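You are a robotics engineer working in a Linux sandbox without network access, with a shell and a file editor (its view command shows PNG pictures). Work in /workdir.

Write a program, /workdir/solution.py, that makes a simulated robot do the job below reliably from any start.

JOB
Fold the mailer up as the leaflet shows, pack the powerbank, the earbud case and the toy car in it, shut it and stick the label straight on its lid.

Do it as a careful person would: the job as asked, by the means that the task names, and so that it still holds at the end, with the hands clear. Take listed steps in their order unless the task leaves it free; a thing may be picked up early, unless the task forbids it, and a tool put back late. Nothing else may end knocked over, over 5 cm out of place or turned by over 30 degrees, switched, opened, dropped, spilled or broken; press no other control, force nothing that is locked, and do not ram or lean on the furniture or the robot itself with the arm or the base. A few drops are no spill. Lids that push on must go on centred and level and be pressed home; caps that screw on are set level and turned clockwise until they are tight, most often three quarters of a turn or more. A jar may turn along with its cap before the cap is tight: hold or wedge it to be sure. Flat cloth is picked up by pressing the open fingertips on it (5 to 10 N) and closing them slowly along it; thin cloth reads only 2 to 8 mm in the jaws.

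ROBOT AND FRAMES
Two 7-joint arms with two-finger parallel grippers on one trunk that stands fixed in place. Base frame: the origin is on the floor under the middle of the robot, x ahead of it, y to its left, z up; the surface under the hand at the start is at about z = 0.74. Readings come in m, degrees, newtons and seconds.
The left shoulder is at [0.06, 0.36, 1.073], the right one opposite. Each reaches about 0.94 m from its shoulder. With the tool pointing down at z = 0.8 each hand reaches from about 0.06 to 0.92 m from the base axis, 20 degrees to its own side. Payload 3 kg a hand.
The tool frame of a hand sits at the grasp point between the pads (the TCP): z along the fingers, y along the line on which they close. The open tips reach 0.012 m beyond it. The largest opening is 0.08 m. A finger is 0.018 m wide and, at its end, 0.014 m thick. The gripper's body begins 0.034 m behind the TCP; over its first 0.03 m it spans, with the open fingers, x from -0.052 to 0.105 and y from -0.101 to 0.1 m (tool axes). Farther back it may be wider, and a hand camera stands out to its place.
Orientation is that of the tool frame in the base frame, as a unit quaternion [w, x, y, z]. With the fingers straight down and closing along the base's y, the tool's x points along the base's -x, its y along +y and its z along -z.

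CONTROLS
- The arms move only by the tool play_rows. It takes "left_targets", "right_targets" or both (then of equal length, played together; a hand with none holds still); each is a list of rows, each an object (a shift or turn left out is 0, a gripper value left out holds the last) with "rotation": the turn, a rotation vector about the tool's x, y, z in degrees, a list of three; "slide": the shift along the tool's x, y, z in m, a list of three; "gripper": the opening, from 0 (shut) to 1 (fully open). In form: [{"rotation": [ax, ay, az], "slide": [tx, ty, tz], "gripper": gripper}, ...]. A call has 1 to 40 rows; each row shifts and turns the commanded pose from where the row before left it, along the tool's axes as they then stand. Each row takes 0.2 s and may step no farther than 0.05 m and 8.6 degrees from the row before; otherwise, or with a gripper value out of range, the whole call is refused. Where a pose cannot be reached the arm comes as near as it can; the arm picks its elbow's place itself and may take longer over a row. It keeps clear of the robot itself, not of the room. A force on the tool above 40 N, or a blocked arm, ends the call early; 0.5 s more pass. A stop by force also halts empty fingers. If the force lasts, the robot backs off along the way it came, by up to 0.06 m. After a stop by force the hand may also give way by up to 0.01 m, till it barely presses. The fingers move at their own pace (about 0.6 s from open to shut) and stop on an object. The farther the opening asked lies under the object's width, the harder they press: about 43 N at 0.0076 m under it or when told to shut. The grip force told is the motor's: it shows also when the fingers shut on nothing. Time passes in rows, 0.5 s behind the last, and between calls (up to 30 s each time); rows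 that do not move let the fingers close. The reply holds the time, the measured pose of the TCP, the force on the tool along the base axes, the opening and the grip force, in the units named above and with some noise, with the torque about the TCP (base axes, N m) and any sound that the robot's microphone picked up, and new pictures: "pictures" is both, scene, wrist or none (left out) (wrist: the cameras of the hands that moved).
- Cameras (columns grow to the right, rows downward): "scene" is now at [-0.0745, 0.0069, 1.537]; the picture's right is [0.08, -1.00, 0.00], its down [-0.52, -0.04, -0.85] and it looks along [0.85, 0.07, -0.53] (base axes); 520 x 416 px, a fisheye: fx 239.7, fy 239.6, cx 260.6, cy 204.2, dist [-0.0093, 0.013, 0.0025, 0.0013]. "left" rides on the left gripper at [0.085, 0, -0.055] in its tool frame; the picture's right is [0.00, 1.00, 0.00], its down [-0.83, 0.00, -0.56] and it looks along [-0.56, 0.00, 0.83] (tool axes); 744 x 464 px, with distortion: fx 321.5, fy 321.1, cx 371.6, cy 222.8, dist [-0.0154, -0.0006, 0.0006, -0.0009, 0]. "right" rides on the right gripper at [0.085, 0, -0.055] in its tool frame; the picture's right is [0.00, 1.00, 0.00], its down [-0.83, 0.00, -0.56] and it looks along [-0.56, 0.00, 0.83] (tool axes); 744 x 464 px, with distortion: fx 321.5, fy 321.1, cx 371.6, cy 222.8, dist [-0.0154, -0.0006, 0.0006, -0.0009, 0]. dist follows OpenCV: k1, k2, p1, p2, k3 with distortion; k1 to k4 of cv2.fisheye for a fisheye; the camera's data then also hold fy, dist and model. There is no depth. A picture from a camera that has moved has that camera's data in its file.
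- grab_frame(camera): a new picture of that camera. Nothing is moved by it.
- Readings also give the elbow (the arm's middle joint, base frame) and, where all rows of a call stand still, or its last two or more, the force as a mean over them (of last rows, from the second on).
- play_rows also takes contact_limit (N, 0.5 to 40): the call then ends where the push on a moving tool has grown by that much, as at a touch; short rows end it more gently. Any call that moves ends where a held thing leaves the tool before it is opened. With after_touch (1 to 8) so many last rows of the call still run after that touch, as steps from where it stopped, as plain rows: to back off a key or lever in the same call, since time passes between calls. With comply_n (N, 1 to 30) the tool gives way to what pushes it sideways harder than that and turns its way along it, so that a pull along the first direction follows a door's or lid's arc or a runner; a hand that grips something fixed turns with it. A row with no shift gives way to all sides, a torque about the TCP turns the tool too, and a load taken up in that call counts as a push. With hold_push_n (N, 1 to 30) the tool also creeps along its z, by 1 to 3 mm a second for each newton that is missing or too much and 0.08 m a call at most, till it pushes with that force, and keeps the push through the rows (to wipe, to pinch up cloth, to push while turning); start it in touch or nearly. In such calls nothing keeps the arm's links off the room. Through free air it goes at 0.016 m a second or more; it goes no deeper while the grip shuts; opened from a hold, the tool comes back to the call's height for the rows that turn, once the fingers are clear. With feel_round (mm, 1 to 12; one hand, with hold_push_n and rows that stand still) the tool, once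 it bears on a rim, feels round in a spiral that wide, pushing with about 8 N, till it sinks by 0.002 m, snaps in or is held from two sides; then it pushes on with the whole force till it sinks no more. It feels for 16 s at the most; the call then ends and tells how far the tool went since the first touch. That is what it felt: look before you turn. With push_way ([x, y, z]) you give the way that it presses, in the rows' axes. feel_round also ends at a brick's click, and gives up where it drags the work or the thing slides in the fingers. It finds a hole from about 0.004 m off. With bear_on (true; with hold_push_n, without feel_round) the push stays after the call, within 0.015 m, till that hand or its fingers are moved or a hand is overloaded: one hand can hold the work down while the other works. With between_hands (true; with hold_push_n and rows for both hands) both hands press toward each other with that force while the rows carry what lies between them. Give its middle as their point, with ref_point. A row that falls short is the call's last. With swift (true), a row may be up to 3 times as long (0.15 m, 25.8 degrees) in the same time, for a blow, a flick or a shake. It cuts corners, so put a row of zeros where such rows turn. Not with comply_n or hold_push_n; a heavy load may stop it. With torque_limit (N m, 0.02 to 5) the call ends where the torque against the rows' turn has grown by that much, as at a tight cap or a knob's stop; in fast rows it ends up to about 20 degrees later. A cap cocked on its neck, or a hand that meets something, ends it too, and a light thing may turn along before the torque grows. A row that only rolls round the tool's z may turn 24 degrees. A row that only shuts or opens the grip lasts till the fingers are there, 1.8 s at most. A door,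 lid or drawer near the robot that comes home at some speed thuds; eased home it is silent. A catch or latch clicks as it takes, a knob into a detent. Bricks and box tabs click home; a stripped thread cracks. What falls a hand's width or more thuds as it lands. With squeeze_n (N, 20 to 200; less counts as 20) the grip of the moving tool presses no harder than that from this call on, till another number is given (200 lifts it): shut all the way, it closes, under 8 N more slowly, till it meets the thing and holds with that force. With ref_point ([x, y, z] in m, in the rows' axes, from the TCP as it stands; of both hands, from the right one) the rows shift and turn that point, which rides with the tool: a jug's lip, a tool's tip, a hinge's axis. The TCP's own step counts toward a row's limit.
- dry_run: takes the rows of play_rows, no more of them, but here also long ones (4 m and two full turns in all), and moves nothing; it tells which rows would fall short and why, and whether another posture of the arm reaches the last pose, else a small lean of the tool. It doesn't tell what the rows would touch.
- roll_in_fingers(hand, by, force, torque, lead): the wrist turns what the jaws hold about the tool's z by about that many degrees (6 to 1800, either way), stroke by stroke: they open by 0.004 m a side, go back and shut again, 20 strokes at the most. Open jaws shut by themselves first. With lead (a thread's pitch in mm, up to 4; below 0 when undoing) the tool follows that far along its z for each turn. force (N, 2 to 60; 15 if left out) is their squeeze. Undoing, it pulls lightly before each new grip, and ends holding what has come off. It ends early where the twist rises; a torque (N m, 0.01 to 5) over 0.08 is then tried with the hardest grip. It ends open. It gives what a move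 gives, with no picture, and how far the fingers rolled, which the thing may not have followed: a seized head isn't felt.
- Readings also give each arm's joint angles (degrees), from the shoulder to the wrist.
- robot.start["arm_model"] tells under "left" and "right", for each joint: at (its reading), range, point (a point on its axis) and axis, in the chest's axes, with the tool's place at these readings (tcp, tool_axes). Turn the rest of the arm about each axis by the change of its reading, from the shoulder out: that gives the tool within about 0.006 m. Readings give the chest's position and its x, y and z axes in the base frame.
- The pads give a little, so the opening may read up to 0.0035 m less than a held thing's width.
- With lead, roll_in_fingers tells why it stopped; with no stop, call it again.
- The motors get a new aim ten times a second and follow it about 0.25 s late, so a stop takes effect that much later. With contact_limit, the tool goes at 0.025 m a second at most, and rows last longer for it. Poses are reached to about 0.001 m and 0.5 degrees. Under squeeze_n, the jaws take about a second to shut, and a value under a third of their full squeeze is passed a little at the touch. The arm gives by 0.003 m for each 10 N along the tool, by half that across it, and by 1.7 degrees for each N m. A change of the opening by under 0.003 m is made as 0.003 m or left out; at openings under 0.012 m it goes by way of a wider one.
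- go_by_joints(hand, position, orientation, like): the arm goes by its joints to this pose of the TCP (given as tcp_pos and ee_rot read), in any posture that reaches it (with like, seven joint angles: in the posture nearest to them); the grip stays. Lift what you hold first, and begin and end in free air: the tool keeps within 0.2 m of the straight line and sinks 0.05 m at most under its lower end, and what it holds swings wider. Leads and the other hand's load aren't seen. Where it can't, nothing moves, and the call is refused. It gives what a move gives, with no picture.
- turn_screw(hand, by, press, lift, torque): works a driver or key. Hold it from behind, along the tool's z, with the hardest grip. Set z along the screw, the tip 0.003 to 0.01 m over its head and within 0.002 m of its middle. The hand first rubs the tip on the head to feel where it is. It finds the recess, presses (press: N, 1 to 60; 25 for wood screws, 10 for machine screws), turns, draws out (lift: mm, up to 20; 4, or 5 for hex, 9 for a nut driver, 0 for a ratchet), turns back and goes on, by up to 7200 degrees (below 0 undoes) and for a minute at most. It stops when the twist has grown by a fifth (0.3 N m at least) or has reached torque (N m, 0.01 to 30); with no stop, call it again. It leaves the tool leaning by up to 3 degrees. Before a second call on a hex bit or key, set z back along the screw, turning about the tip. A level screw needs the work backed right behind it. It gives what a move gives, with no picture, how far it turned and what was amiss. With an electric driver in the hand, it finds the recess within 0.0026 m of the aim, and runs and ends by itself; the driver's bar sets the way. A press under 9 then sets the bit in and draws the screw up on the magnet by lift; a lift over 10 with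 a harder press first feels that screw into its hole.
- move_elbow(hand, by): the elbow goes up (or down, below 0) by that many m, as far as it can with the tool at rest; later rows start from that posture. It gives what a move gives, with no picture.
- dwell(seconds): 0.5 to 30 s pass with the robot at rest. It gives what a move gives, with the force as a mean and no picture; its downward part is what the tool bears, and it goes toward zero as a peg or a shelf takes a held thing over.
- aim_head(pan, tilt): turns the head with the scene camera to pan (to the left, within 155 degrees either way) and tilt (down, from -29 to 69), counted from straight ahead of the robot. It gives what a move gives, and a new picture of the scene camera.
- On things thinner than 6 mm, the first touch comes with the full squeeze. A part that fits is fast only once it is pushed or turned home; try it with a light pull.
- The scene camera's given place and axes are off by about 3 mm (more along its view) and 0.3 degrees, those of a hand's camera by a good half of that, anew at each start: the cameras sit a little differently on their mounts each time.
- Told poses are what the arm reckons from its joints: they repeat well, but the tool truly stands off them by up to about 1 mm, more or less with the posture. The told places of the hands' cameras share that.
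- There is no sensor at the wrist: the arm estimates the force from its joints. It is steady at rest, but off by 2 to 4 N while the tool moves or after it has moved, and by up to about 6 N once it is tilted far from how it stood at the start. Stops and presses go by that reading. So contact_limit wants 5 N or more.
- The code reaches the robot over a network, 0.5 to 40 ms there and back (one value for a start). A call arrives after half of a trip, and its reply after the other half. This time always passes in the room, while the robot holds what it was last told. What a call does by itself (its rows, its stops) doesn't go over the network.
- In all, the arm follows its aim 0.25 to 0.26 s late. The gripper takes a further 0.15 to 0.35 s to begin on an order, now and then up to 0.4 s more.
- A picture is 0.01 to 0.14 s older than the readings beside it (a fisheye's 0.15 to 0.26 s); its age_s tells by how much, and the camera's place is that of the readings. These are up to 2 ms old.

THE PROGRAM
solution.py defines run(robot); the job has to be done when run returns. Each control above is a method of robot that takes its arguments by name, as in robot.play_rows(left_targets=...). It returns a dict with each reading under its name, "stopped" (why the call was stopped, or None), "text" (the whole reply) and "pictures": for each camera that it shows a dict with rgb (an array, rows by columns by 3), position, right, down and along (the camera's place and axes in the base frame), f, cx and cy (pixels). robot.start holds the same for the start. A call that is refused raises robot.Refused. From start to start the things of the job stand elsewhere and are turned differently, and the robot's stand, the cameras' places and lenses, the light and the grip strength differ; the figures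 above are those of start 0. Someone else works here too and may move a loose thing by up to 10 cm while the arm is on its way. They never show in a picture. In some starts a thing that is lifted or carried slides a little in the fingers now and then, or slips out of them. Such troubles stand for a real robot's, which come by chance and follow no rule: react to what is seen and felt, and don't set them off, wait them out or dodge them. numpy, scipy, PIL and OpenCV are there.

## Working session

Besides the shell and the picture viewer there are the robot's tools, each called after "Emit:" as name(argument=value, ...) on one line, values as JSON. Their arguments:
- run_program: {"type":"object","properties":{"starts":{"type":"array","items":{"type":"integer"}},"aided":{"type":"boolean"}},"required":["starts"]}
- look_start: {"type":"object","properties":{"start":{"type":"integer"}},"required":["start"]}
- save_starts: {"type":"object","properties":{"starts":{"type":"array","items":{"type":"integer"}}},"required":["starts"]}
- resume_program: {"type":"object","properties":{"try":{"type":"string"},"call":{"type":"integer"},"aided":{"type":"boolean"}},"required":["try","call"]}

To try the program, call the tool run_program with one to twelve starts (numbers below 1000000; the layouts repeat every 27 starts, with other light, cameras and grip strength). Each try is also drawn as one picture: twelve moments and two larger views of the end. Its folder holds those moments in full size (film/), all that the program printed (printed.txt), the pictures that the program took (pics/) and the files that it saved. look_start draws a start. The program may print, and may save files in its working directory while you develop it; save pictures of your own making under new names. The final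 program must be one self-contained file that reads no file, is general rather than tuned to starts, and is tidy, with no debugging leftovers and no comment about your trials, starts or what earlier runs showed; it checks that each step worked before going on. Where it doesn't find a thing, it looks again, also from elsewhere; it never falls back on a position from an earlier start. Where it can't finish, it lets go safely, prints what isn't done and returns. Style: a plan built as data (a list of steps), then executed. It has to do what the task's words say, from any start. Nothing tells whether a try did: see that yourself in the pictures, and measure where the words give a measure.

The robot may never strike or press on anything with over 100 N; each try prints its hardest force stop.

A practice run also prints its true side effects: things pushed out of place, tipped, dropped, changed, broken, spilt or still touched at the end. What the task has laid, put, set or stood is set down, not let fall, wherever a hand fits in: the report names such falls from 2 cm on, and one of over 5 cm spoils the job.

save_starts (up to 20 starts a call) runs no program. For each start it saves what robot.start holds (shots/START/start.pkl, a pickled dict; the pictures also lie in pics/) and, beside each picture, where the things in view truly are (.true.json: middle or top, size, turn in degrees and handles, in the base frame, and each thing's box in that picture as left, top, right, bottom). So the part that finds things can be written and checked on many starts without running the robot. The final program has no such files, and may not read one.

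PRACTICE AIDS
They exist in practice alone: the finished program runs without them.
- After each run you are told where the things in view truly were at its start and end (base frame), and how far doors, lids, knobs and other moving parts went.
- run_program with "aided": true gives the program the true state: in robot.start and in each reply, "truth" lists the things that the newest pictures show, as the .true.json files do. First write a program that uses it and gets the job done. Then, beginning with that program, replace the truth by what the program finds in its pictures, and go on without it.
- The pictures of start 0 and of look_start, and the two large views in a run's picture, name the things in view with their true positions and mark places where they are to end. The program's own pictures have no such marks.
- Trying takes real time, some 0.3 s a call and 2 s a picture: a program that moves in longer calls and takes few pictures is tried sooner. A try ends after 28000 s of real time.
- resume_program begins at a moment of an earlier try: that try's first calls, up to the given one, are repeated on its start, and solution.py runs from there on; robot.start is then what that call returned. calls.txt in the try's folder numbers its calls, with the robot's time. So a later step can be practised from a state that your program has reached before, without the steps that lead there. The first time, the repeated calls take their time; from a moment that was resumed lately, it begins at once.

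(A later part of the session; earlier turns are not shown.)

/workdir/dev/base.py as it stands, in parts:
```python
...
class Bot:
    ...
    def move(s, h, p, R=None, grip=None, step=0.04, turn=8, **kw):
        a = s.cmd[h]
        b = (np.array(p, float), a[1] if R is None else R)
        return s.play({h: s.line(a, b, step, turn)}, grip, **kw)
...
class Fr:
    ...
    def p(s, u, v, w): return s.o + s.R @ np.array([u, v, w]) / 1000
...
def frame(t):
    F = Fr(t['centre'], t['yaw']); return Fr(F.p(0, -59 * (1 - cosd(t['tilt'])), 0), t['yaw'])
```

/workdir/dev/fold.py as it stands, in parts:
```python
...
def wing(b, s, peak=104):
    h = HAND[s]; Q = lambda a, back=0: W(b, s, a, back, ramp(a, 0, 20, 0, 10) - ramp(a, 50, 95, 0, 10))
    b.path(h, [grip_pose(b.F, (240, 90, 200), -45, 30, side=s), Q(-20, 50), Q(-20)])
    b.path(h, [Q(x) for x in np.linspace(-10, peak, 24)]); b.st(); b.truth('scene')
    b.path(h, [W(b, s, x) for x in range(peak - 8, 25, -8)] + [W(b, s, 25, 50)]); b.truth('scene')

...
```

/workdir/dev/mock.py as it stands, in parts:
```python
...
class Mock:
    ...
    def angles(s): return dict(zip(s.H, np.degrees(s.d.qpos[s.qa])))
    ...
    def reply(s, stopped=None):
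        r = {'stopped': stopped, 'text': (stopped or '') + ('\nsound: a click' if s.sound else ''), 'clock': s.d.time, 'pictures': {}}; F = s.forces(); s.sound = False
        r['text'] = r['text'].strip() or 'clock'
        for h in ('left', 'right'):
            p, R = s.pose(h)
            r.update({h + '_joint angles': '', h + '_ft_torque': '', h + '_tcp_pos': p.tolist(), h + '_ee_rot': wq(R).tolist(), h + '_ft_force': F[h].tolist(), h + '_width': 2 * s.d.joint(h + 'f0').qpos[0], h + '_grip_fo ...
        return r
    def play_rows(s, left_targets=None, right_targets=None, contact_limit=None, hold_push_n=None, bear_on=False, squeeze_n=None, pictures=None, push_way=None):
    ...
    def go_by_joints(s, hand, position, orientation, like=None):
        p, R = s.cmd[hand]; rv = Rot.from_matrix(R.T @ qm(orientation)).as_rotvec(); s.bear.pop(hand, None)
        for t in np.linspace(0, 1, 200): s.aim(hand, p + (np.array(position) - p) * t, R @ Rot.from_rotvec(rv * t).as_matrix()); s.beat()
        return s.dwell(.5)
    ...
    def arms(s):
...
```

View /workdir/v/a.png

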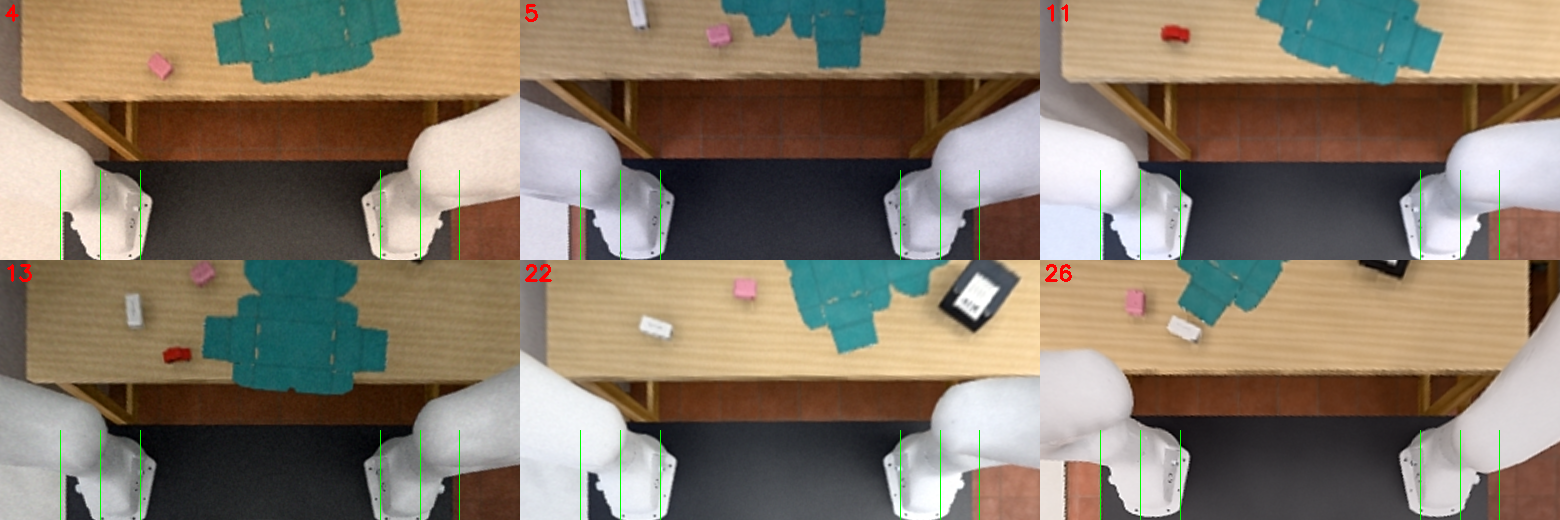

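```bash
mkdir -p /workdir/src && cd /workdir && cat > src/a_geometry.py <<'E'
"""Fold a card mailer, pack three things in it, shut it and stick a label on its lid.

Lengths are in mm and angles in degrees. Most moves are given in the mailer's frame: its origin lies on
the table under the middle of the base, u runs to the right, v toward the lid and w up. They are written
for the right hand and mirrored for the left one. PLAN, at the end of the file, lists the steps.
"""
import re
from collections import namedtuple
from functools import partial

import cv2
import numpy as np
from scipy.ndimage import map_coordinates
from scipy.optimize import least_squares
from scipy.spatial.transform import Rotation

# ------------------------------------------------------------------------------------------ geometry

X, Y, Z = np.eye(3)
RIGHT, LEFT = 1, -1
BACK, FRONT = 1, -1
SIDE = {RIGHT: 'right', LEFT: 'left'}
END = {BACK: 'back', FRONT: 'front'}
TABLE = 740       # height of the table top
CARD = 2.8        # thickness of the card
MID = CARD / 2    # the creases turn about the middle of the card
TIP = 12          # reach of the fingertips beyond the TCP
FINGER = 14       # thickness of a fingertip
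OPEN = 80         # widest opening of the jaws
GIVE = 0.32       # what the arm gives along the tool for each newton


def sind(angle):
    return np.sin(np.radians(angle))


def cosd(angle):
    return np.cos(np.radians(angle))


def wrap(angle, period=360):
    return (angle + period / 2) % period - period / 2


def ramp(x, x0, x1, y0, y1):
    return float(np.interp(x, [x0, x1], [y0, y1]))


def sweep(start, end, step):
    """Evenly spaced values from start to end, at most step apart."""
    return np.linspace(start, end, int(np.ceil(abs(end - start) / step)) + 1)


def rot(axis, angle):
    return cv2.Rodrigues(np.radians(angle) * np.asarray(axis, float))[0]


class Pose:
    """A place p and axes R; for a tool also the opening of the jaws (None leaves it as it is)."""

    def __init__(self, p, R=np.eye(3), gap=None):
        self.p, self.R, self.gap = np.array(p, float), R, gap

    def __mul__(self, inner):
        return Pose(self.outer(inner.p), self.R @ inner.R, inner.gap)

    def outer(self, points):
        """Points given in these axes, in the frame that the pose itself is given in."""
        return self.p + np.asarray(points, float) @ self.R.T

    def inner(self, points):
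        return (np.asarray(points, float) - self.p) @ self.R

    def inverse(self):
        return Pose(-self.p @ self.R, self.R.T)

    def moved(self, shift):
        return Pose(self.p + shift, self.R, self.gap)

    def turned(self, pivot, axis, angle):
        turn = rot(axis, angle)
        return Pose(pivot + turn @ (self.p - pivot), turn @ self.R, self.gap)

    def opened(self, gap):
        return Pose(self.p, self.R, gap)

    def on_side(self, side):
        """The pose as it is for the right hand, or its mirror image for the left."""
        return Pose(self.p * (side, 1, 1), np.diag([side, 1, 1]) @ self.R @ np.diag([1, side, 1]), self.gap)

    def toward(self, goal, pace, turn=8):
        """Poses on the straight way to goal, at most pace mm and turn degrees apart."""
        twist = Rotation.from_matrix(self.R.T @ goal.R).as_rotvec(degrees=True)
        count = max(1, int(np.ceil(max(np.linalg.norm(goal.p - self.p) / pace, np.linalg.norm(twist) / turn))))
        return [Pose(self.p + (goal.p - self.p) * k / count, self.R @ rot(twist, k / count), goal.gap)
                for k in range(1, count + 1)]

    @property
    def yaw(self):
        return np.degrees(np.arctan2(self.R[1, 0], self.R[0, 0]))


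def on_table(x, y, yaw=-90):
    """A frame on the table top; at the usual yaw its u runs to the robot's right and its v away from it."""
    return Pose((x, y, TABLE), rot(Z, yaw))


def tool(point, yaw=0, lean=0, pitch=0, at=(0, 0, TIP), gap=None):
    """The pose that puts the tool's own point `at` on `point`.

    At yaw 0 the fingers point down and close along u with the camera in front; at 90 the camera is on the
    outer side. lean tips the top of the hand outward and pitch tips it away from the robot.
    """
    R = rot(X, -pitch) @ rot(Y, lean) @ rot(Z, yaw) @ np.array([[0., -1, 0], [-1, 0, 0], [0, 0, -1]])
    return Pose(point - R @ at, R, gap)


def pushing(point, way, yaw, lean, pitch, gap, finger=0):
    """The pose that puts the foremost corner along `way` of one fingertip (or of the shut pair) on `point`."""
    corner = np.clip(4 * way @ tool(point, yaw, lean, pitch).R, -1, 1)
    middle, half = (finger * (gap + FINGER) / 2, FINGER / 2) if finger else (0, FINGER)
    return tool(point, yaw, lean, pitch, (9 * corner[0], middle + half * corner[1], TIP), gap)


E
cat > src/b_motion.py <<'E'
# -------------------------------------------------------------------------------------------- motion

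class Trouble(Exception):
    """Something did not go as planned."""


class Arms:
    """Turns poses in the base frame into the robot's calls and keeps the latest readings."""

    def __init__(self, robot):
        self.robot, self.reply = robot, robot.start
        self.aim = {}
        self.aim_where_they_are()

    def measured(self, name):
        w, x, y, z = self.reply[name + '_ee_rot']
        return Pose(1000 * np.array(self.reply[name + '_tcp_pos']), Rotation.from_quat([x, y, z, w]).as_matrix())

    def aim_where_they_are(self):
        self.aim = {name: self.measured(name) for name in SIDE.values()}

    def rows(self, name, poses):
        rows = []
        for before, pose in zip([self.aim[name]] + poses, poses):
            step = before.inverse() * pose
            rows.append({'slide': step.p.tolist(),
                         'rotation': Rotation.from_matrix(step.R).as_rotvec(degrees=True).tolist()})
            if pose.gap is not None:
                rows[-1]['gripper'] = float(np.clip(pose.gap / OPEN, 0, 1))
        return rows

    def play(self, paths, **options):
        """Play one pose a row for each named hand. Tells whether a touch that was asked for ended the move."""
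        while any(paths.values()):
            part = {name: poses[:40] for name, poses in paths.items()}
            rows = {name + '_targets': self.rows(name, poses) for name, poses in part.items()}
            self.reply = self.robot.play_rows(**rows, **options)
            stopped, played = self.reply['stopped'], 40
            if not stopped and 'out of reach' not in self.reply['text']:
                self.aim.update({name: poses[-1].opened(None) for name, poses in part.items()})
            else:
                self.aim_where_they_are()
                if not stopped:
                    raise Trouble('a pose is out of reach')
                if 'as much as was asked' in stopped:
                    return True
                if 'left the tool' not in stopped:
                    raise Trouble(stopped)
                # Card that slides off a finger is reported like a lost load; real loads are checked by width.
                played = max(1, int(re.search(r'row (\d+)', stopped).group(1)) - 1)
            paths = {name: poses[played:] for name, poses in paths.items()}
        return False

    def swing(self, name, pose, posture):
        """Go to the pose by the joints, in the posture nearest to the given one."""
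        x, y, z, w = Rotation.from_matrix(pose.R).as_quat().tolist()
        try:
            self.reply = self.robot.go_by_joints(hand=name, position=(pose.p / 1000).tolist(),
                                                 orientation=[w, x, y, z], like=[float(q) for q in posture])
        except self.robot.Refused as refusal:
            raise Trouble(str(refusal)) from refusal
        self.aim[name] = pose.opened(None)
        if self.reply['stopped']:
            self.aim_where_they_are()
            raise Trouble(self.reply['stopped'])


class Hand:
    """One hand working in a frame; its poses are mirrored if it is the left one."""

    def __init__(self, arms, side, frame):
        self.arms, self.side, self.frame, self.name = arms, side, frame, SIDE[side]

    def in_base(self, pose):
        return self.frame * pose.on_side(self.side)

    @property
    def aim(self):
        return (self.frame.inverse() * self.arms.aim[self.name]).on_side(self.side)

    @property
    def measured(self):
        return (self.frame.inverse() * self.arms.measured(self.name)).on_side(self.side)

    @property
    def width(self):
        return 1000 * self.arms.reply[self.name + '_width']

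    def path(self, poses, pace):
        rows = [self.aim]
        for pose in poses:
            rows += rows[-1].toward(pose, pace)
        return [self.in_base(pose) for pose in rows[1:]]

    def go(self, *poses, pace=40, **options):
        """Move through the poses at no more than pace mm a row."""
        return self.arms.play({self.name: self.path(poses, pace)}, **options)

    def follow(self, pose_at, values, pace=40):
        self.go(*map(pose_at, values), pace=pace)

    def swing(self, pose, posture):
        self.arms.swing(self.name, self.in_base(pose), posture)

    def rise(self, height, pace=20):
        self.go(self.aim.moved(height * Z), pace=pace)

    def grip(self, gap):
        self.go(self.aim.opened(gap))

    def pinch(self, thinnest=0.8, thickest=6):
        """Shut the jaws and make sure that they have met something of the right thickness."""
        self.grip(0)
        if not thinnest <= self.width <= thickest:
            raise Trouble(f'the {self.name} jaws closed to {self.width:.1f} mm')


def together(hands, routes, pace=40):
    """Move both hands at once, each through its own poses; the one that is done first waits."""
    paths = {hand.name: hand.path(route, pace) for hand, route in zip(hands, routes)}
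    count = max(map(len, paths.values()))
    hands[0].arms.play({name: path + path[-1:] * (count - len(path)) for name, path in paths.items()})


E
grep -h "pinch\|^ t.* w[0-9]" runs/024_start25/log.txt runs/036_start25/log.txt runs/043_start25/log.txt runs/046_start25/log.txt| cut -c1-130 | head -40; cat runs/024_start25/log.txt | grep "  >\|==" | cut -c1-140; grep "  >\|==" runs/034_start25/log.txt runs/043_start25/log.txt runs/044_start25/log.txt -h | cut -c1-140
```

```text
pinch t51 L[-86.0 160.7 14.8] f[-1 -1 13] w80 R[85.1 -75.9 50.5] f[1 -2 1] w3
 t58 L[-85.7 161.3 15.2] f[-2 1 13] w80 R[86.6 42.4 145.3] f[3 -3 -1] w3
 t63 L[-85.4 161.0 15.0] f[-1 0 12] w80 R[84.3 -75.8 53.8] f[1 -1 1] w3
 t92 L[-84.6 258.2 37.4] f[-1 1 -1] w0 R[39.8 -32.0 15.1] f[4 -4 16] w80
 t98 L[-84.4 55.9 201.3] f[2 1 2] w0 R[39.7 -31.6 15.1] f[4 -3 14] w80
 t101 L[-84.7 236.7 96.2] f[-1 -1 2] w0 R[39.7 -31.6 15.1] f[4 -3 15] w80
 t116 L[-86.2 -43.4 173.0] f[-1 0 -0] w0 R[215.1 -0.8 15.0] f[1 -4 22] w74
 t118 L[-86.5 -89.4 135.6] f[-2 2 0] w0 R[214.8 -0.9 15.0] f[1 -5 23] w74
 t122 L[-84.9 175.3 163.6] f[2 -1 -0] w0 R[214.8 -0.9 15.0] f[2 -5 23] w74
 t387 L[-262.4 -84.8 18.6] f[2 -1 0] w80 R[72.0 -43.1 84.9] f[-1 0 -0] w3 Jl[107 -44 -122 161 33 10 39] Jr[49 17 -13 140 72 36 -11
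 t392 L[-234.2 -85.1 18.9] f[1 -2 1] w80 R[72.0 -63.5 53.3] f[1 -1 5] w3 Jl[110 -48 -120 161 35 5 40] Jr[52 20 -8 142 108 21 -150]
 t400 L[-150.6 1.1 109.8] f[-0 0 -0] w79 R[72.6 -63.8 53.4] f[1 -2 5] w3 Jl[140 -16 -121 151 -1 16 19] Jr[52 20 -8 142 107 21 -149
 t403 L[-93.2 1.3 77.7] f[0 -0 2] w80 R[73.1 -63.5 53.4] f[2 -1 5] w3 Jl[157 -27 -131 139 -44 30 63] Jr[52 20 -8 142 107 21 -149]
 t413 L[-101.3 1.3 39.6] f[2 1 6] w9 R[71.5 -63.6 53.4] f[-0 -1 4] w3 Jl[142 -49 -119 135 -73 44 79] Jr[52 20 -8 142 106 21 -149]
 t414 L[-101.2 1.4 39.5] f[-0 -2 11] w9 R[71.5 -63.6 53.4] f[-1 -1 3] w3 Jl[142 -49 -119 135 -73 44 79] Jr[52 20 -8 142 106 21 -14
 t416 L[-101.2 1.4 39.5] f[-1 0 17] w9 R[71.6 -63.6 53.4] f[-1 -2 4] w3 Jl[142 -49 -119 135 -73 44 79] Jr[52 20 -8 142 106 21 -149
 t417 L[-100.9 1.5 38.4] f[-1 0 20] w9 R[71.6 -63.6 53.4] f[-1 -1 4] w3 Jl[142 -49 -120 135 -74 44 79] Jr[52 20 -8 142 106 21 -149
 t495 L[-269.8 -19.9 296.1] f[1 -1 -1] w36 R[78.1 60.9 220.1] f[1 2 2] w3 Jl[-9 -28 19 151 11 56 -43] Jr[26 17 -13 134 101 81 30]
 t500 L[-269.8 -20.0 296.2] f[1 -2 -0] w36 R[77.9 1.3 169.6] f[1 -1 6] w3 Jl[-9 -28 19 151 11 56 -43] Jr[29 21 -14 144 113 90 -86]
 t520 L[-100.9 -41.2 54.4] f[-1 -1 -0] w10 R[99.9 47.8 137.0] f[4 2 2] w45 Jl[-15 24 40 146 -79 20 97] Jr[20 23 -7 134 98 73 23]
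 t545 L[-100.0 46.1 135.2] f[-1 1 -0] w44 R[100.4 -40.9 56.4] f[3 -1 -0] w10 Jl[-34 30 43 136 81 56 24] Jr[41 19 -8 147 -43 6 77]
 t564 L[-95.5 49.4 135.5] f[-4 -0 2] w38 R[95.3 51.0 137.7] f[2 2 1] w38 Jl[-30 38 40 124 54 66 35] Jr[18 31 -7 120 76 84 28]
 t569 L[-96.6 -3.6 99.7] f[-1 -1 5] w37 R[95.5 -2.4 101.7] f[3 1 1] w38 Jl[-38 31 53 143 81 39 -33] Jr[25 20 -5 140 99 60 -33]
 t571 L[-101.6 -2.6 100.3] f[0 -0 0] w38 R[100.5 -1.6 102.5] f[0 1 1] w38 Jl[-32 25 49 142 65 37 -18] Jr[28 18 -6 138 83 53 -23]
 t589 L[-93.7 84.9 47.8] f[-7 -1 2] w0 R[45.7 9.4 217.9] f[5 -1 2] w62 Jl[-32 51 40 124 51 56 29] Jr[37 8 2 125 16 67 -51]
 t590 L[-99.6 87.1 48.0] f[-6 -1 1] w0 R[42.6 7.8 211.7] f[6 -1 3] w62 Jl[-32 51 40 124 50 57 29] Jr[37 8 2 126 16 65 -50]
 t591 L[-112.0 92.3 48.7] f[-8 -1 6] w0 R[35.0 0.2 192.7] f[6 -2 4] w40 Jl[-32 51 39 123 48 59 30] Jr[40 5 4 133 8 50 -44]
 t592 L[-116.6 94.2 48.8] f[-5 -2 2] w0 R[31.4 -0.7 186.0] f[5 -2 3] w40 Jl[-33 50 38 123 48 59 30] Jr[41 4 4 137 2 42 -39]
 t593 L[-119.6 95.9 49.3] f[-6 -3 3] w0 R[27.4 -3.6 181.0] f[5 -1 3] w44 Jl[-33 50 38 122 48 60 30] Jr[43 3 4 141 -8 34 -30]
 t597 L[-113.2 99.5 50.4] f[-2 0 1] w0 R[31.0 -7.7 179.0] f[3 -1 4] w60 Jl[-32 50 38 122 48 60 30] Jr[43 2 4 143 -10 32 -26]
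 t600 L[-116.3 100.8 51.0] f[-2 1 1] w0 R[26.9 -11.5 177.4] f[3 -2 4] w60 Jl[-32 50 38 121 48 60 31] Jr[43 2 4 144 -12 29 -23]
 t604 L[-119.2 101.9 51.0] f[-2 0 3] w0 R[22.7 -14.6 174.6] f[3 -1 5] w60 Jl[-32 50 38 121 47 61 31] Jr[44 2 4 145 -15 27 -20]
 t607 L[-121.8 102.6 51.8] f[-4 1 2] w0 R[18.7 -18.6 172.8] f[2 -1 6] w60 Jl[-32 50 37 121 47 61 31] Jr[44 2 4 145 -17 25 -18]
 t610 L[-124.1 103.7 51.8] f[-4 -1 3] w0 R[15.2 -21.8 170.4] f[2 -2 6] w60 Jl[-32 50 37 120 46 62 31] Jr[45 2 4 146 -21 23 -14]
 t633 L[83.2 -20.4 235.1] f[-0 -0 -0] w0 R[316.6 33.4 148.8] f[2 1 1] w30 Jl[36 6 16 135 67 11 -67] Jr[87 -61 -107 148 -132 18 -34
 t636 L[83.5 -20.5 235.0] f[-0 -0 -0] w0 R[301.2 60.3 85.9] f[1 0 1] w30 Jl[36 6 16 135 67 11 -67] Jr[96 -72 -115 141 -141 24 -32]
 t637 L[83.3 -20.5 235.1] f[-0 -0 -0] w0 R[299.9 62.2 92.1] f[1 5 14] w2 Jl[36 6 16 135 67 11 -67] Jr[96 -72 -114 141 -141 24 -32]
 t639 L[83.4 -20.4 235.0] f[-0 0 -0] w0 R[300.8 61.4 98.4] f[1 -0 -1] w0 Jl[36 6 16 135 67 11 -67] Jr[96 -70 -113 141 -138 23 -33]
 t641 L[83.5 -20.4 235.0] f[-0 0 -0] w0 R[297.9 65.2 118.3] f[1 -0 1] w0 Jl[36 6 16 135 67 11 -67] Jr[96 -68 -111 142 -135 23 -33]
 t643 L[83.5 -20.4 235.0] f[-0 0 -0] w0 R[291.9 75.8 149.0] f[2 -1 -0] w0 Jl[36 6 16 135 67 11 -67] Jr[96 -64 -107 142 -128 22 -34
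== back0
     >  RFE=-1 [[0.431, 0.036, 0.742], -90.0, 0]
     >  BW=57 FW=76 LLW=1 L=4 RFE=-1 [[0.464, 0.034, 0.798], -89.0, 60]
     >  BW=2 FW=70 LBE=1 RFE=-1 [[0.432, 0.036, 0.743], -90.0, 2]
     >  BW=8 FW=71 LBE=1 RFE=-1 [[0.432, 0.036, 0.743], -90.0, 1]
     >  BW=16 FW=71 LBE=1 RFE=-1 [[0.434, 0.037, 0.758], -90.0, 16]
== back1
     >  BW=16 FW=71 LBE=1 RFE=-1 [[0.434, 0.037, 0.758], -90.0, 16]
     >  BW=15 FW=71 LFE=-1 RFE=-1 [[0.431, 0.037, 0.741], -91.0, 0]
     >  BW=90 FW=71 L=8 RFE=-1 [[0.431, 0.037, 0.741], -91.0, 0]
     >  BW=37 FW=71 LFE=-1 RFE=-1 [[0.431, 0.037, 0.741], -91.0, 0]
== back2
     >  BW=37 FW=71 LFE=-1 RFE=-1 [[0.431, 0.037, 0.741], -91.0, 0]
     >  LFE=-1 L=7 RBE=-1 RFE=-1 ROW=1 RWT=1 [[0.431, 0.037, 0.749], -91.0, 3]
     >  BW=137 FW=71 LBE=-3 LFE=-1 LOW=-1 L=13 RBE=-4 RFE=-1 ROW=2 RWT=1 [[0.429, 0.037, 0.751], -90.0, 4]
     >  BW=67 LBE=-1 L=1 RBE=-1 [[0.429, 0.037, 0.742], -90.0, 0]
== draw(b,-1) 286.6
     >  BW=56 FW=65 LBE=87 LFE=89 RBE=87 RFE=89 RIW=1 ROW=40 RWT=1 [[0.439, 0.111, 0.741], -90.0, 0]
     >  BW=57 FW=91 LBE=87 LFE=89 RBE=87 RFE=89 ROW=40 RWT=1 [[0.44, 0.111, 0.742], -90.0, 0]
     >  BW=91 FW=92 LBE=86 LFE=89 RBE=87 RFE=89 ROW=40 RWT=1 [[0.44, 0.111, 0.742], -90.0, 0]
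     >  BW=91 FW=91 LBE=86 LFE=89 RBE=87 RFE=89 ROW=40 RWT=1 [[0.44, 0.111, 0.741], -90.0, 0]
     >  BW=91 FW=91 LBE=86 LFE=89 RBE=87 RFE=89 RIW=1 ROW=40 RWT=1 [[0.44, 0.111, 0.741], -90.0, 0]
     >  BW=84 FW=85 LBE=85 LFE=89 RBE=87 RFE=89 RIW=1 ROW=40 RWT=1 [[0.44, 0.111, 0.741], -90.0, 0]
     >  BW=85 FW=86 LBE=87 LFE=90 RBE=87 RFE=89 RIW=1 ROW=40 RWT=1 [[0.44, 0.111, 0.741], -90.0, 0]
     >  FW=86 LBE=86 LFE=90 RBE=90 RFE=90 RIW=5 ROW=90 RWT=6 [[0.44, 0.111, 0.742], -90.0, 0]
== side2(b,1) 334.2
     >  FW=86 LBE=86 LFE=90 RBE=90 RFE=90 RIW=5 ROW=90 RWT=6 [[0.44, 0.111, 0.742], -90.0, 0]
     >  FW=86 LBE=87 LFE=90 RBE=90 RFE=90 RIW=11 ROW=90 RWT=76 [[0.44, 0.111, 0.741], -90.0, 0]
     >  BW=85 LBE=87 LFE=90 RBE=89 RFE=89 RIW=10 ROW=89 RWT=93 [[0.44, 0.111, 0.741], -90.0, 0]
     >  BW=86 LBE=87 LFE=90 RBE=90 RFE=89 RIW=22 ROW=89 RWT=97 [[0.44, 0.111, 0.741], -90.0, 0]
     >  BW=86 FW=86 LBE=87 LFE=90 RBE=89 RFE=89 RIW=36 ROW=89 RWT=98 [[0.44, 0.111, 0.741], -90.0, 0]
     >  BW=86 LBE=86 LFE=90 RBE=89 RFE=89 RIW=51 ROW=89 RWT=97 [[0.44, 0.111, 0.741], -90.0, 0]
     >  BW=86 FW=86 LBE=86 LFE=90 RBE=90 RFE=90 RIW=78 ROW=90 RWT=86 [[0.44, 0.111, 0.741], -90.0, 0]
     >  BW=86 LBE=86 LFE=89 RBE=90 RFE=90 RIW=107 ROW=90 RWT=70 [[0.44, 0.111, 0.741], -90.0, 0]
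     >  BW=86 LBE=86 LFE=89 RBE=90 RFE=90 RIW=107 ROW=90 RWT=70 [[0.44, 0.111, 0.741], -90.0, 0]
     >  BW=86 LBE=86 LFE=89 RBE=90 RFE=90 RIW=108 ROW=90 RWT=69 [[0.44, 0.111, 0.741], -90.0, 0]
     >  BW=86 LBE=86 LFE=89 RBE=90 RFE=90 RIW=108 ROW=90 RWT=69 [[0.44, 0.111, 0.741], -90.0, 0]
     >  BW=86 LBE=86 LFE=89 RBE=90 RFE=90 RIW=108 ROW=90 RWT=69 [[0.44, 0.111, 0.741], -90.0, 0]
     >  BW=86 LBE=86 LFE=89 RBE=90 RFE=90 RIW=108 ROW=90 RWT=70 [[0.44, 0.111, 0.741], -90.0, 0]
     >  BW=86 LBE=86 LFE=89 RBE=90 RFE=90 RIW=108 ROW=90 RWT=70 [[0.44, 0.111, 0.741], -90.0, 0]
     >  BW=86 LBE=86 LFE=89 RBE=90 RFE=90 RIW=108 ROW=90 RWT=70 [[0.44, 0.111, 0.741], -90.0, 0]
== side3(b,1) 356.3
     >  BW=86 LBE=86 LFE=89 RBE=90 RFE=90 RIW=108 ROW=90 RWT=70 [[0.44, 0.111, 0.741], -90.0, 0]
     >  BW=86 LBE=86 LFE=89 RBE=90 RFE=90 RIW=109 ROW=90 RWT=70 [[0.44, 0.111, 0.741], -90.0, 0]
     >  BW=86 LBE=86 LFE=89 RBE=90 RFE=90 RIW=108 ROW=90 RWT=70 [[0.44, 0.111, 0.741], -90.0, 0]
     >  LBE=86 LFE=89 RBE=90 RFE=90 RIW=108 ROW=90 RWT=70 [[0.44, 0.111, 0.741], -90.0, 0]
     >  BW=83 FW=86 LBE=85 LFE=89 RIW=108 RWT=70 [[0.44, 0.111, 0.741], -90.0, 0]
== flap1 488.0
     >   [[0.458, 0.019, 0.741], -90.0, 0]
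     >  BW=91 FW=89 L=8 TF=92 [[0.46, 0.019, 0.741], -90.0, 0]
     >  BW=91 FW=89 L=2 TF=46 [[0.459, 0.018, 0.741], -90.0, 0]
== grab_side(b,-1) 505.0
     >  BW=91 FW=89 L=2 TF=46 [[0.459, 0.018, 0.741], -90.0, 0]
== wing(b,1) 510.5
     >  BW=91 FW=89 L=1 TF=46 [[0.459, 0.018, 0.742], -90.0, 0]
     >  FW=89 RLW=99 [[0.46, 0.019, 0.742], -90.0, 0]
     >  BW=90 FW=89 RLW=49 [[0.46, 0.019, 0.742], -90.0, 0]
== drop_side(b,-1) 522.9
     >  BW=90 FW=89 RLW=49 [[0.46, 0.019, 0.742], -90.0, 0]
== grab_side(b,1) 526.4
     >  RLW=49 [[0.459, 0.019, 0.741], -90.0, 0]
== wing(b,-1) 534.7
     >  BW=90 FW=89 RLW=49 [[0.46, 0.019, 0.741], -90.0, 0]
     >  FW=89 LLW=99 RLW=49 [[0.46, 0.018, 0.742], -91.0, 0]
     >  BW=90 FW=90 LLW=50 RLW=49 [[0.46, 0.018, 0.742], -90.0, 0]
== drop_side(b,1) 547.4
     >  BW=90 FW=90 LLW=50 RLW=49 [[0.46, 0.019, 0.742], -90.0, 0]
== lower 550.5
     >  LLW=50 RLW=49 [[0.46, 0.019, 0.741], -90.0, 0]
     >  LLW=96 RLW=98 TF=46 [[0.46, 0.019, 0.741], -90.0, 0]
     >  LLW=98 L=4 RLW=97 [[0.405, 0.019, 0.741], -89.0, 0]
     >  LLW=67 L=2 RLW=67 [[0.401, 0.019, 0.741], -89.0, 0]
     >  LLW=56 L=2 RLW=55 [[0.401, 0.019, 0.741], -89.0, 0]
== shut 579.1
     >  LLW=56 RLW=55 [[0.401, 0.019, 0.741], -89.0, 0]
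     >  BW=90 LLW=56 L=-1 RLW=50 TF=51 [[0.395, 0.05, 0.75], -92.0, 5]
     >  BW=90 LLW=56 L=-1 RLW=47 TF=53 [[0.395, 0.058, 0.748], -93.0, 3]
     >  BW=90 LLW=56 RLW=43 TF=54 [[0.39, 0.081, 0.742], -98.0, 1]
     >  BW=90 LLW=56 RLW=44 TF=55 [[0.392, 0.086, 0.741], -98.0, 0]
     >  BW=90 LLW=56 RLW=44 TF=53 [[0.394, 0.089, 0.741], -98.0, 0]
     >  BW=90 LLW=56 RLW=47 TF=46 [[0.395, 0.084, 0.741], -99.0, 0]
     >  BW=90 LLW=56 RLW=48 TF=47 [[0.395, 0.089, 0.741], -99.0, 0]
     >  BW=90 LLW=56 RLW=49 TF=47 [[0.396, 0.092, 0.741], -99.0, 0]
     >  BW=90 LLW=56 L=1 RLW=50 TF=46 [[0.396, 0.096, 0.741], -100.0, 0]
     >  BW=90 LLW=56 RLW=50 TF=47 [[0.396, 0.099, 0.741], -101.0, 0]
     >  BW=90 FW=89 LLW=56 RLW=50 TF=42 [[0.396, 0.102, 0.741], -101.0, 0]
     >  BW=91 FW=90 LLW=56 RLW=50 TF=46 [[0.373, 0.122, 0.741], -80.0, 0]
     >  BW=91 FW=90 LLW=56 RLW=50 TF=46 [[0.373, 0.122, 0.741], -80.0, 0]
== lower 550.5
     >  LLW=50 RLW=49 [[0.46, 0.019, 0.741], -90.0, 0]
     >  LLW=101 L=1 RLW=99 TF=46 [[0.46, 0.019, 0.742], -90.0, 0]
     >  LLW=102 RLW=97 TF=50 [[0.462, 0.02, 0.741], -91.0, 0]
     >  LLW=88 RLW=88 [[0.463, 0.019, 0.741], -90.0, 0]
     >  LLW=84 RLW=83 TF=46 [[0.463, 0.018, 0.741], -90.0, 0]
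== shut 578.2
     >  LLW=84 RLW=83 [[0.463, 0.018, 0.741], -90.0, 0]
     >  BW=91 FW=90 LLW=88 L=48 RLW=88 TF=59 [[0.463, 0.018, 0.741], -90.0, 0]
     >  BW=91 FW=90 LLW=88 L=52 RLW=88 TF=106 [[0.47, 0.018, 0.741], -89.0, 0]
     >  BW=91 FW=90 LLW=88 L=61 RLW=88 TF=106 [[0.47, 0.018, 0.741], -89.0, 0]
     >  BW=91 FW=90 LLW=89 L=71 RLW=89 TF=105 [[0.469, 0.017, 0.741], -89.0, 0]
     >  BW=91 FW=89 LLW=89 L=76 RLW=89 TF=100 [[0.467, 0.018, 0.741], -88.0, 0]
     >  BW=91 FW=89 LLW=89 L=80 RLW=89 TF=98 [[0.467, 0.018, 0.741], -88.0, 0]
     >  BW=91 FW=89 LLW=89 L=88 RLW=89 [[0.467, 0.018, 0.741], -88.0, 0]
     >  BW=91 FW=89 LLW=89 L=91 RLW=89 [[0.467, 0.018, 0.741], -88.0, 0]
     >  BW=91 FW=89 LLW=89 L=91 RLW=89 [[0.467, 0.018, 0.741], -88.0, 0]
     >  BW=91 FW=89 LLW=89 L=91 RLW=89 [[0.467, 0.018, 0.741], -88.0, 0]
     >  BW=91 FW=89 LLW=89 L=91 RLW=89 [[0.467, 0.018, 0.741], -88.0, 0]
     >  BW=91 FW=89 LLW=89 L=91 RLW=89 TF=88 [[0.467, 0.018, 0.741], -88.0, 0]
     >  BW=91 FW=89 L=91 RLW=89 TF=88 
```

```bash
cd /workdir && sed -i "s|'slide': step.p.tolist()|'slide': (step.p / 1000).tolist()|" src/b_motion.py && cat > src/f_fold.py <<'E'
# ----------------------------------------------------------------------------------- folding the box

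BESIDE = tool((270, -30, 130), 0, 10)
BACK_CREASE = np.array([0, 59, MID])


def hold_down(hand, u, v, force, yaw=90, lean=0, gap=OPEN, above=100):
    """Pin the card to the table with the fingertips; the push lasts until the hand moves on."""
    def over(height):
        return tool((u, v, CARD + height), yaw, lean, at=(9 if lean else 0, 0, TIP), gap=gap)

    hand.go(over(above), over(20))
    hand.go(over(4), pace=8)
    hand.go(over(-force * GIVE), pace=1.2)


def front_grip(u, lean=0, depth=52):
    """Poses of jaws that straddle the front wall from above, by the wall's angle."""
    def grip(angle, height=depth, gap=0):
        point = (u, -59 - height * cosd(angle), MID + height * sind(angle))
        return tool(point, 90, lean, angle - 90, (0, 0, 0), gap)
    return grip


def take_front_wall(hand, grip, angle):
    hand.go(grip(angle, 130, 36), grip(angle, 85, 36))
    hand.go(grip(angle, gap=36), pace=10)
    hand.pinch()


def leave_front_wall(hand, grip, angle):
    hand.grip(32)
    hand.go(grip(angle, 85, 32), grip(angle, 130, 32))


def slide_box(job, goal):
    """Slide the half-folded box by its front wall to a place where there is room for the next fold."""
    off = goal.inverse() * job.box
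    if np.linalg.norm(off.p) > 15 or abs(off.yaw) > 5:
        hand, grip, angle = job.hand(RIGHT), front_grip(30, depth=54), job.angles['front wall']
        take_front_wall(hand, grip, angle)
        job.box = hand.frame = goal
        hand.go(grip(angle, 54.5), pace=10)
        leave_front_wall(hand, grip, angle)


def under_front_wall(v, w):
    return tool((-25, v, w), -8, at=(-9, 47, TIP), gap=OPEN)


def lift_front_wall(job):
    """Catch the front wall from below, where it overhangs the table, and give it a first bend."""
    hand, holder = job.hands(RIGHT)
    hand.go(tool((250, -60, 150), 20))
    hold_down(holder, 74, 84, 26, lean=14)
    hand.go(under_front_wall(-130, 100), under_front_wall(-130, -6))
    hand.follow(lambda a: under_front_wall(-59 - 61 * cosd(a), 63 * sind(a) - ramp(a, 40, 70, 6, 9)),
                sweep(0, 69, 3), pace=4)
    hand.follow(lambda a: under_front_wall(-59 - 63 * cosd(a), 63 * sind(a) - 12), sweep(60, 30, 10), pace=10)
    hand.go(under_front_wall(-132, 12), under_front_wall(-132, 90), pace=15)
    holder.rise(60)


def crease_front_wall(job):
    """Fold the front wall far over, as the card springs half of the way back."""
    def on_face(a):
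        reach = ramp(a, 90, 140, 55, 50)
        return under_front_wall(-59 - reach * cosd(a) - MID * sind(a), MID + reach * sind(a) - MID * cosd(a))

    hand, holder = job.hands(RIGHT)
    hand.go(tool((250, -60, 150), 20))
    hold_down(holder, 50, 200, 26, lean=8)
    hand.go(under_front_wall(-132, 100), under_front_wall(-130, 10))
    hand.follow(lambda a: under_front_wall(-59 - 62 * cosd(a), 63 * sind(a) - 8), sweep(17, 87, 5), pace=6)
    hand.follow(on_face, [*sweep(95, 125, 5), *sweep(127, 143, 2)], pace=6)
    hand.follow(on_face, sweep(143, 53, 10), pace=10)
    hand.go(under_front_wall(-120, 90))
    holder.rise(60)


def start_back_crease(job):
    """Swing the base up against the pinned lid, so that the back wall afterwards stands off the table."""
    hand, holder = job.hands(RIGHT)
    grip, angle = front_grip(85, lean=6), job.angles['front wall']
    swung = partial(grip(angle).turned, BACK_CREASE, -X)
    hold_down(holder, 86, 159, 18)
    take_front_wall(hand, grip, angle)
    hand.follow(swung, sweep(2, 64, 2))
    hand.follow(swung, sweep(61, 1, 3))
    holder.follow(partial(holder.aim.turned, BACK_CREASE, X), sweep(1, 23, 2), pace=5)
    holder.rise(80)
    hand.follow(swung, sweep(2, 18, 2))
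    hand.grip(40)
    hand.go(grip(angle, 100, 40).turned(BACK_CREASE, -X, 18))


def under_lid(angle, bend=10, below=0, out=0):
    """Shut fingers reaching in from the side under the far end of the lid, by the back wall's angle."""
    slope = angle + bend
    clear = (11.7 if slope < 90 else -15.3) * cosd(slope) + FINGER * sind(slope) + MID + below
    v = 59 + 63 * cosd(angle) + 137 * cosd(slope) + clear * sind(slope)
    w = MID + 63 * sind(angle) + 137 * sind(slope) - clear * cosd(slope)
    return tool((87 + out, v, w), -90, 50, at=(0, 0, -3), gap=0)


def crease_back_wall(job):
    """Carry the lid up and over the base, which folds the back wall."""
    hand, holder = job.hands(LEFT)
    rest = job.angles['back wall'] + 4
    hand.go(tool((220, 130, 190), gap=0), tool((180, 230, 170), -90, 40))
    hold_down(holder, 40, -32, 18, yaw=0, above=140)
    hand.go(under_lid(rest, 0, 12, 40), under_lid(rest, 0, 12), pace=15)
    hand.follow(under_lid, sweep(rest - 8, 89, 3), pace=12)
    hand.follow(under_lid, sweep(87, 27, 5), pace=20)
    holder.rise(80)
    hold_down(holder, 215, 0, 22, gap=74, above=80)
    hand.follow(under_lid, [*sweep(30, 120, 3), *sweep(123, 137, 2)], pace=12)
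    hand.follow(under_lid, sweep(133, 48, 5), pace=20)
    hand.go(under_lid(48, out=90))
    hand.go(tool((260, 60, 180)))
    holder.rise(100)


def on_ear(end, wall, ear, reach=43):
    """A point low on an ear's outer face, and the way in which the ear is pushed there."""
    up, inward = np.array([0, end * cosd(wall), sind(wall)]), np.array([0, -end * sind(wall), cosd(wall)])
    way = cosd(ear) * inward - sind(ear) * X
    return np.array([100, 59 * end, MID]) + 17 * up + reach * (cosd(ear) * X + sind(ear) * inward) - MID * way, way


def crease_ears(job, side):
    """Fold both ears of one side flat onto their walls, so that they come to rest at right angles."""
    def at_back_ear(ear, yields=7):
        point, way = on_ear(BACK, job.angles['back wall'] + yields * cosd(ear), ear, ramp(ear, 0, 60, 48, 43))
        if not yields:
            return pushing(point, way, 0, 6, 0, 44, -1)
        return pushing(point, way, ramp(ear, 35, 125, 90, 0), ramp(ear, 30, 100, 25, 6), ramp(ear, 0, 90, 20, 0), 44, -1)

    def at_front_ear(ear, yields=9):
        point, way = on_ear(FRONT, job.angles['front wall'] + yields * cosd(ear), ear)
        return pushing(point, way, 0, 20, ramp(ear, 30, 90, -10, 0), 0)

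    hand, holder = job.hands(side)
    hold_down(holder, 200, 0, 22, lean=8, gap=74)
    hand.go(at_back_ear(0).moved((40, 0, 90)), at_back_ear(-20).moved((40, 0, 5)))
    hand.go(at_back_ear(-20).moved((4, 0, 0)), pace=15)
    hand.follow(at_back_ear, sweep(-10, 171, 5), pace=8)
    hand.follow(partial(at_back_ear, yields=0), sweep(162, 70, 10), pace=15)
    hand.rise(90, pace=15)
    hand.go(at_front_ear(-40).moved(90 * Z), at_front_ear(-40).moved(55 * Z))
    hand.go(at_front_ear(-40), at_front_ear(-20), pace=15)
    hand.follow(at_front_ear, sweep(-15, 171, 5), pace=8)
    hand.follow(partial(at_front_ear, yields=0), sweep(162, 65, 10), pace=15)
    hand.rise(90, pace=15)
    holder.rise(60)


def on_side_panel(wall, roll, reach):
    """A point on the underside of a side panel's inner wall, and the way in which it is pushed there."""
    def ray(angle):
        return np.array([cosd(angle), 0, sind(angle)])

    way = ray(wall + roll + 90)
    ridge = np.array([103, 0, MID]) + 63 * ray(wall) + 7 * ray(wall + roll / 2)
    return ridge + reach * ray(wall + roll) - MID * way, way


def under_side_panel(wall, roll=0, out=0):
    return tool(on_side_panel(wall, roll, 61)[0] + (out, -38, 0), -90, 45, at=(9, 47, -5), gap=OPEN)


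def behind_side_panel(wall, roll=12, reach=45):
    point, way = on_side_panel(wall, roll, reach)
    lean = ramp(wall, 45, 90, 45, 14) - ramp(roll, 12, 80, 0, 14)
    return pushing(point + Y * ramp(wall, 45, 80, -38, 0), way, ramp(wall, 45, 88, -90, 0), lean, 0, OPEN, 1)


def wait_beside_panel(hand):
    hand.go(BESIDE, under_side_panel(45, out=70), under_side_panel(14, out=28))


def raise_flat_panel(hand, holder, top):
    """Tip the held box back, slip a finger under the side panel, set the box down and bring the panel up."""
    tipped = partial(holder.aim.turned, np.array([0, 59, 0]), -X)
    holder.follow(tipped, sweep(0, 16, 2))
    hand.go(under_side_panel(14), pace=10)
    holder.follow(tipped, sweep(16, -0.5, 1.5))
    hand.go(*[under_side_panel(a, ramp(a, 13, 30, 0, 12)) for a in sweep(14, 35, 3)],
            *map(behind_side_panel, sweep(39, top, 3)), pace=8)


def crease_side_wall(job, side):
    """Fold a side panel up once; it then stays high enough to be caught without tipping the box."""
    hand, holder = job.hands(side)
    grip, angle = front_grip(24), job.angles['front wall']
    wait_beside_panel(hand)
    take_front_wall(holder, grip, angle)
    holder.follow(grip, sweep(angle, angle + 14, 3))
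    raise_flat_panel(hand, holder, 87)
    hand.go(*[behind_side_panel(a, ramp(a, 40, 87, 0, 12)) for a in sweep(84, 32, 4)],
            under_side_panel(28, out=40), pace=12)
    holder.follow(grip, sweep(angle + 14, angle + 2, 3))
    leave_front_wall(holder, grip, angle)
    hand.go(under_side_panel(45, out=70), BESIDE)


def over_inner_wall(roll):
    """Open jaws astride the side wall, one fingertip steering the inner wall down into the box."""
    def ray(angle):
        return np.array([-sind(angle), 0, cosd(angle)])

    ridge = np.array([103, 0, 63 + MID]) + 7 * ray(np.interp(roll, [90, 135, 155, 178], [70, 100, 100, 60]))
    point = ridge + ramp(roll, 90, 150, 46, 38) * ray(roll) + MID * ray(roll - 90)
    lean = np.interp(roll, [100, 150, 160, 180], [0, 15, 15, 0])
    gap = (ramp(roll, 100, 135, 130, 105) - point[0] + 17.5 * sind(lean)) / cosd(lean) + max(0, 20 * sind(lean) - 2)
    gap = min(gap, OPEN)
    return tool(point, 0, -lean, at=(0, gap / 2, TIP), gap=gap)


def roll_over(hand):
    """Roll the upright side panel over the ears, squeeze it double and push its tabs into their slots."""
    hand.follow(lambda roll: behind_side_panel(91, roll, np.interp(roll, [12, 80, 90], [45, 53, 51])),
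                sweep(15, 90, 5), pace=8)
    hand.follow(over_inner_wall, sweep(93, 150, 3))
    hand.follow(over_inner_wall, sweep(152, 180, 2))
    hand.pinch(5, 16)
    for _ in range(6):
        if 'click' in hand.arms.reply['text']:
            break
        hand.rise(-2, pace=1)
    hand.grip(40)
    hand.rise(110)


def wedge(u, v, w):
    """Shut fingers lying almost flat, reaching in from the side."""
    point = np.array([u, v, w])
    return tool(point, -90, 77, at=(-9, 0, 4), gap=0).turned(point, Z, -13)


def lock_first_side(job, side):
    """One hand keeps front and back wall upright by the far ears, while the other rolls its side wall over."""
    def on_back_ear(angle, lift=0):
        return wedge(102, 59 - FINGER + radius * cosd(angle), MID + radius * sind(angle) + lift)

    hand, holder = job.hands(side)
    grip, angle = front_grip(30), job.angles['front wall']
    radius, upright = 66.3, 132.7
    holder.go(tool((215, -20, 140), 0, 10, gap=0), wedge(170, 0, 90))
    take_front_wall(hand, grip, angle)
    hand.follow(partial(grip, height=51.5), sweep(angle, 92, 3.5))
    holder.go(on_back_ear(96, 8), pace=10)
    holder.follow(lambda a: on_back_ear(a, ramp(a, upright - 8, upright, 0, 1)), sweep(96, upright, 1.3), pace=2)
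    leave_front_wall(hand, grip, 90)
    seat = holder.measured.p[2] - on_back_ear(upright).p[2]
    wait_beside_panel(hand)
    hand.go(under_side_panel(16))
    # Easing off lets the walls lean out a little, so that the side panel passes the lid's wing.
    holder.go(on_back_ear(upright, seat + 3.2), pace=1)
    holder.go(on_back_ear(upright, seat - 3), pace=1)
    hand.go(*map(under_side_panel, sweep(16, 34, 3)),
            *[behind_side_panel(a, ramp(a, 40, 87, 0, 12)) for a in sweep(39, 90, 3)], pace=8)
    roll_over(hand)
    holder.go(wedge(105, 0, 62), wedge(170, 0, 90), BESIDE)


def lock_second_side(job, side):
    hand, holder = job.hands(side)
    grip, angle = front_grip(72, lean=30, depth=53), job.angles['front wall'] - 1
    wait_beside_panel(hand)
    take_front_wall(holder, grip, angle)
    raise_flat_panel(hand, holder, 90)
    roll_over(hand)
    leave_front_wall(holder, grip, angle)


E
cat > src/h_shut.py <<'E'
# ---------------------------------------------------------------------------------- shutting the lid

LID_CREASE = np.array([0, 60, 63 + MID])
FLAP_CREASE = LID_CREASE + 114.5 * Z


def crease_flap(job):
    """Pinch the tuck flap from the side and turn it forward."""
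    def on_flap(angle, gap=0, out=0):
        pose = tool(FLAP_CREASE + (78 + out, 0, 42 + 0.3 * out), -90, 84, at=(0, 0, 0), gap=gap)
        pose = pose.turned(FLAP_CREASE, X, angle).moved(-Z * ramp(angle, 0, 10, 0, 1.2))
        return pose.turned(LID_CREASE, X, job.lid_tilt + ramp(angle, 0, 15, 0, 9))

    hand = job.hand(RIGHT)
    hand.go(tool((250, 0, 220), 0, 20), on_flap(0, 50, 50))
    hand.go(on_flap(0, 50), pace=20)
    hand.pinch()
    hand.follow(on_flap, sweep(4, 92, 4))
    hand.follow(on_flap, sweep(92, 47, 5))
    hand.grip(24)
    hand.go(on_flap(45, 24, 50), tool((250, 0, 220), 0, 20))


def on_wing(angle, height, reach):
    """A point on the outer face of a wing of the upright lid."""
    along, outward = np.array([cosd(angle), -sind(angle), 0]), np.array([sind(angle), cosd(angle), 0])
    return LID_CREASE + (92, -0.5, height) + reach * along + MID * outward


def crease_wing(job, side):
    """Curl a wing forward with one finger while the other backs the lid; the other hand holds the box."""
    def curling(angle, out=0, lid_yields=0):
        edge = ramp(angle, 85, 95, FINGER, 0)
        point = on_wing(angle, 78, 36 + edge)
        gap = LID_CREASE[1] - point[1] + ramp(angle, 90, 115, 17.5, 2.5) if angle > 90 else 54
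        forward = np.interp(angle, [0, 20, 50, 95], [0, lid_yields, lid_yields, 0])
        return tool(point + (out, -forward, 0), -90, 75, at=(9, -gap / 2 - edge, TIP), gap=gap)

    def on_side_wall(w):
        return tool((100, -38 - 0.15 * (w - 44), w), pitch=-12, at=(0, 0, 0), gap=34)

    hand, holder = job.hands(side)
    away = tool((230, -60, 150), gap=34)
    holder.go(away, on_side_wall(110), on_side_wall(75))
    holder.go(on_side_wall(44), pace=10)
    holder.pinch(5, 14)
    hand.go(tool((260, 20, 220), 0, 20), tool((240, 90, 200), -45, 30), curling(-20, 50), curling(-20))
    hand.follow(partial(curling, lid_yields=10), sweep(-10, 104, 5))
    hand.go(*map(curling, sweep(96, 32, 8)), curling(25, 50), tool((250, 30, 200), -15, 30))
    holder.grip(34)
    holder.go(on_side_wall(100), away)


def tuck_wings(job):
    """Squeeze both wings in and bring the lid half down, until they are caught between the side walls."""
    def on_lid(wing, lid=0, back=0, gap=52):
        point = on_wing(wing, 80, 36)
        pose = tool(point, -90, 90, at=(0, -gap / 2, TIP + back), gap=gap)
        return pose.turned(point, Z, 18).turned(point, X, 53).turned(LID_CREASE, X, lid)

    def both(poses):
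        together(hands, [poses, poses])

    hands = job.hands(RIGHT)
    away = tool((240, 40, 190), -15, 30)
    both([away, on_lid(30, back=50, gap=62)])
    both([on_lid(30, back=back, gap=62) for back in (30, 10, 0)])
    both([on_lid(wing, gap=62) for wing in sweep(34, 98, 4.3)])
    both([on_lid(98)])
    both([on_lid(98, lid) for lid in sweep(2, 50, 2.3)])
    both([on_lid(wing, 50) for wing in sweep(95, 78, 3.5)])
    both([on_lid(78, 50, back, 75) for back in (0, 3, 6, 10, 20, 40, 60, 80)])
    both([on_lid(78, 50, 100).moved(40 * Z), away])


def shut_lid(job):
    """Bend the flap in between two fingers, lead it behind the front wall and press the lid home."""
    def ray(angle):
        return np.array([0, -sind(angle), cosd(angle)])

    def on_lid(lid):
        return crease + 80 * ray(lid) + MID * ray(lid - 90)

    def pressing(lid, pitch=0, gap=60):
        return tool(on_lid(lid), 90, 0, pitch, (0, -gap / 2, TIP), gap)

    def bending(lid, flap):
        span = crease + 114.5 * ray(lid) + 33 * ray(lid + flap) + MID * ray(lid + flap - 90) - on_lid(lid)
        return pressing(lid, np.degrees(np.arctan2(span[2], -span[1])), np.linalg.norm(span))

    def behind_box(v, back=0):
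        point = np.array([64, v, 56])
        return tool(point, -90, 76, at=(9, -FINGER, TIP + back), gap=0).turned(point, Z, -20)

    hand, backstop = job.hands(RIGHT)
    crease = np.array([-15, 59, 63 + MID])
    backstop.go(tool((240, 60, 150), -45, 30, gap=0), behind_box(80, 60), behind_box(70))
    backstop.go(behind_box(61.5), pace=3)
    hand.go(bending(35, 50).moved(70 * Z), bending(35, 50).moved(10 * Z))
    hand.follow(lambda lid: bending(lid, 50), sweep(35, 50, 3), pace=5)
    hand.follow(partial(bending, 50), sweep(52, 111, 2.9))
    hand.follow(lambda lid: bending(lid, ramp(lid, 64, 70, 111, 108)), sweep(51, 70, 1))
    hand.follow(lambda t: bending(70 + 6 * t, 108 - 40 * t), sweep(0.1, 1, 0.1))
    backstop.go(behind_box(70), behind_box(80, 80), tool((240, 60, 150), -45, 30))
    hand.follow(pressing, (80, 88, 91), pace=1.5)
    hand.go(pressing(93), pace=1)
    hand.follow(pressing, sweep(90, 72, 2))
    hand.rise(60)


E
```

```text
(no output)
```

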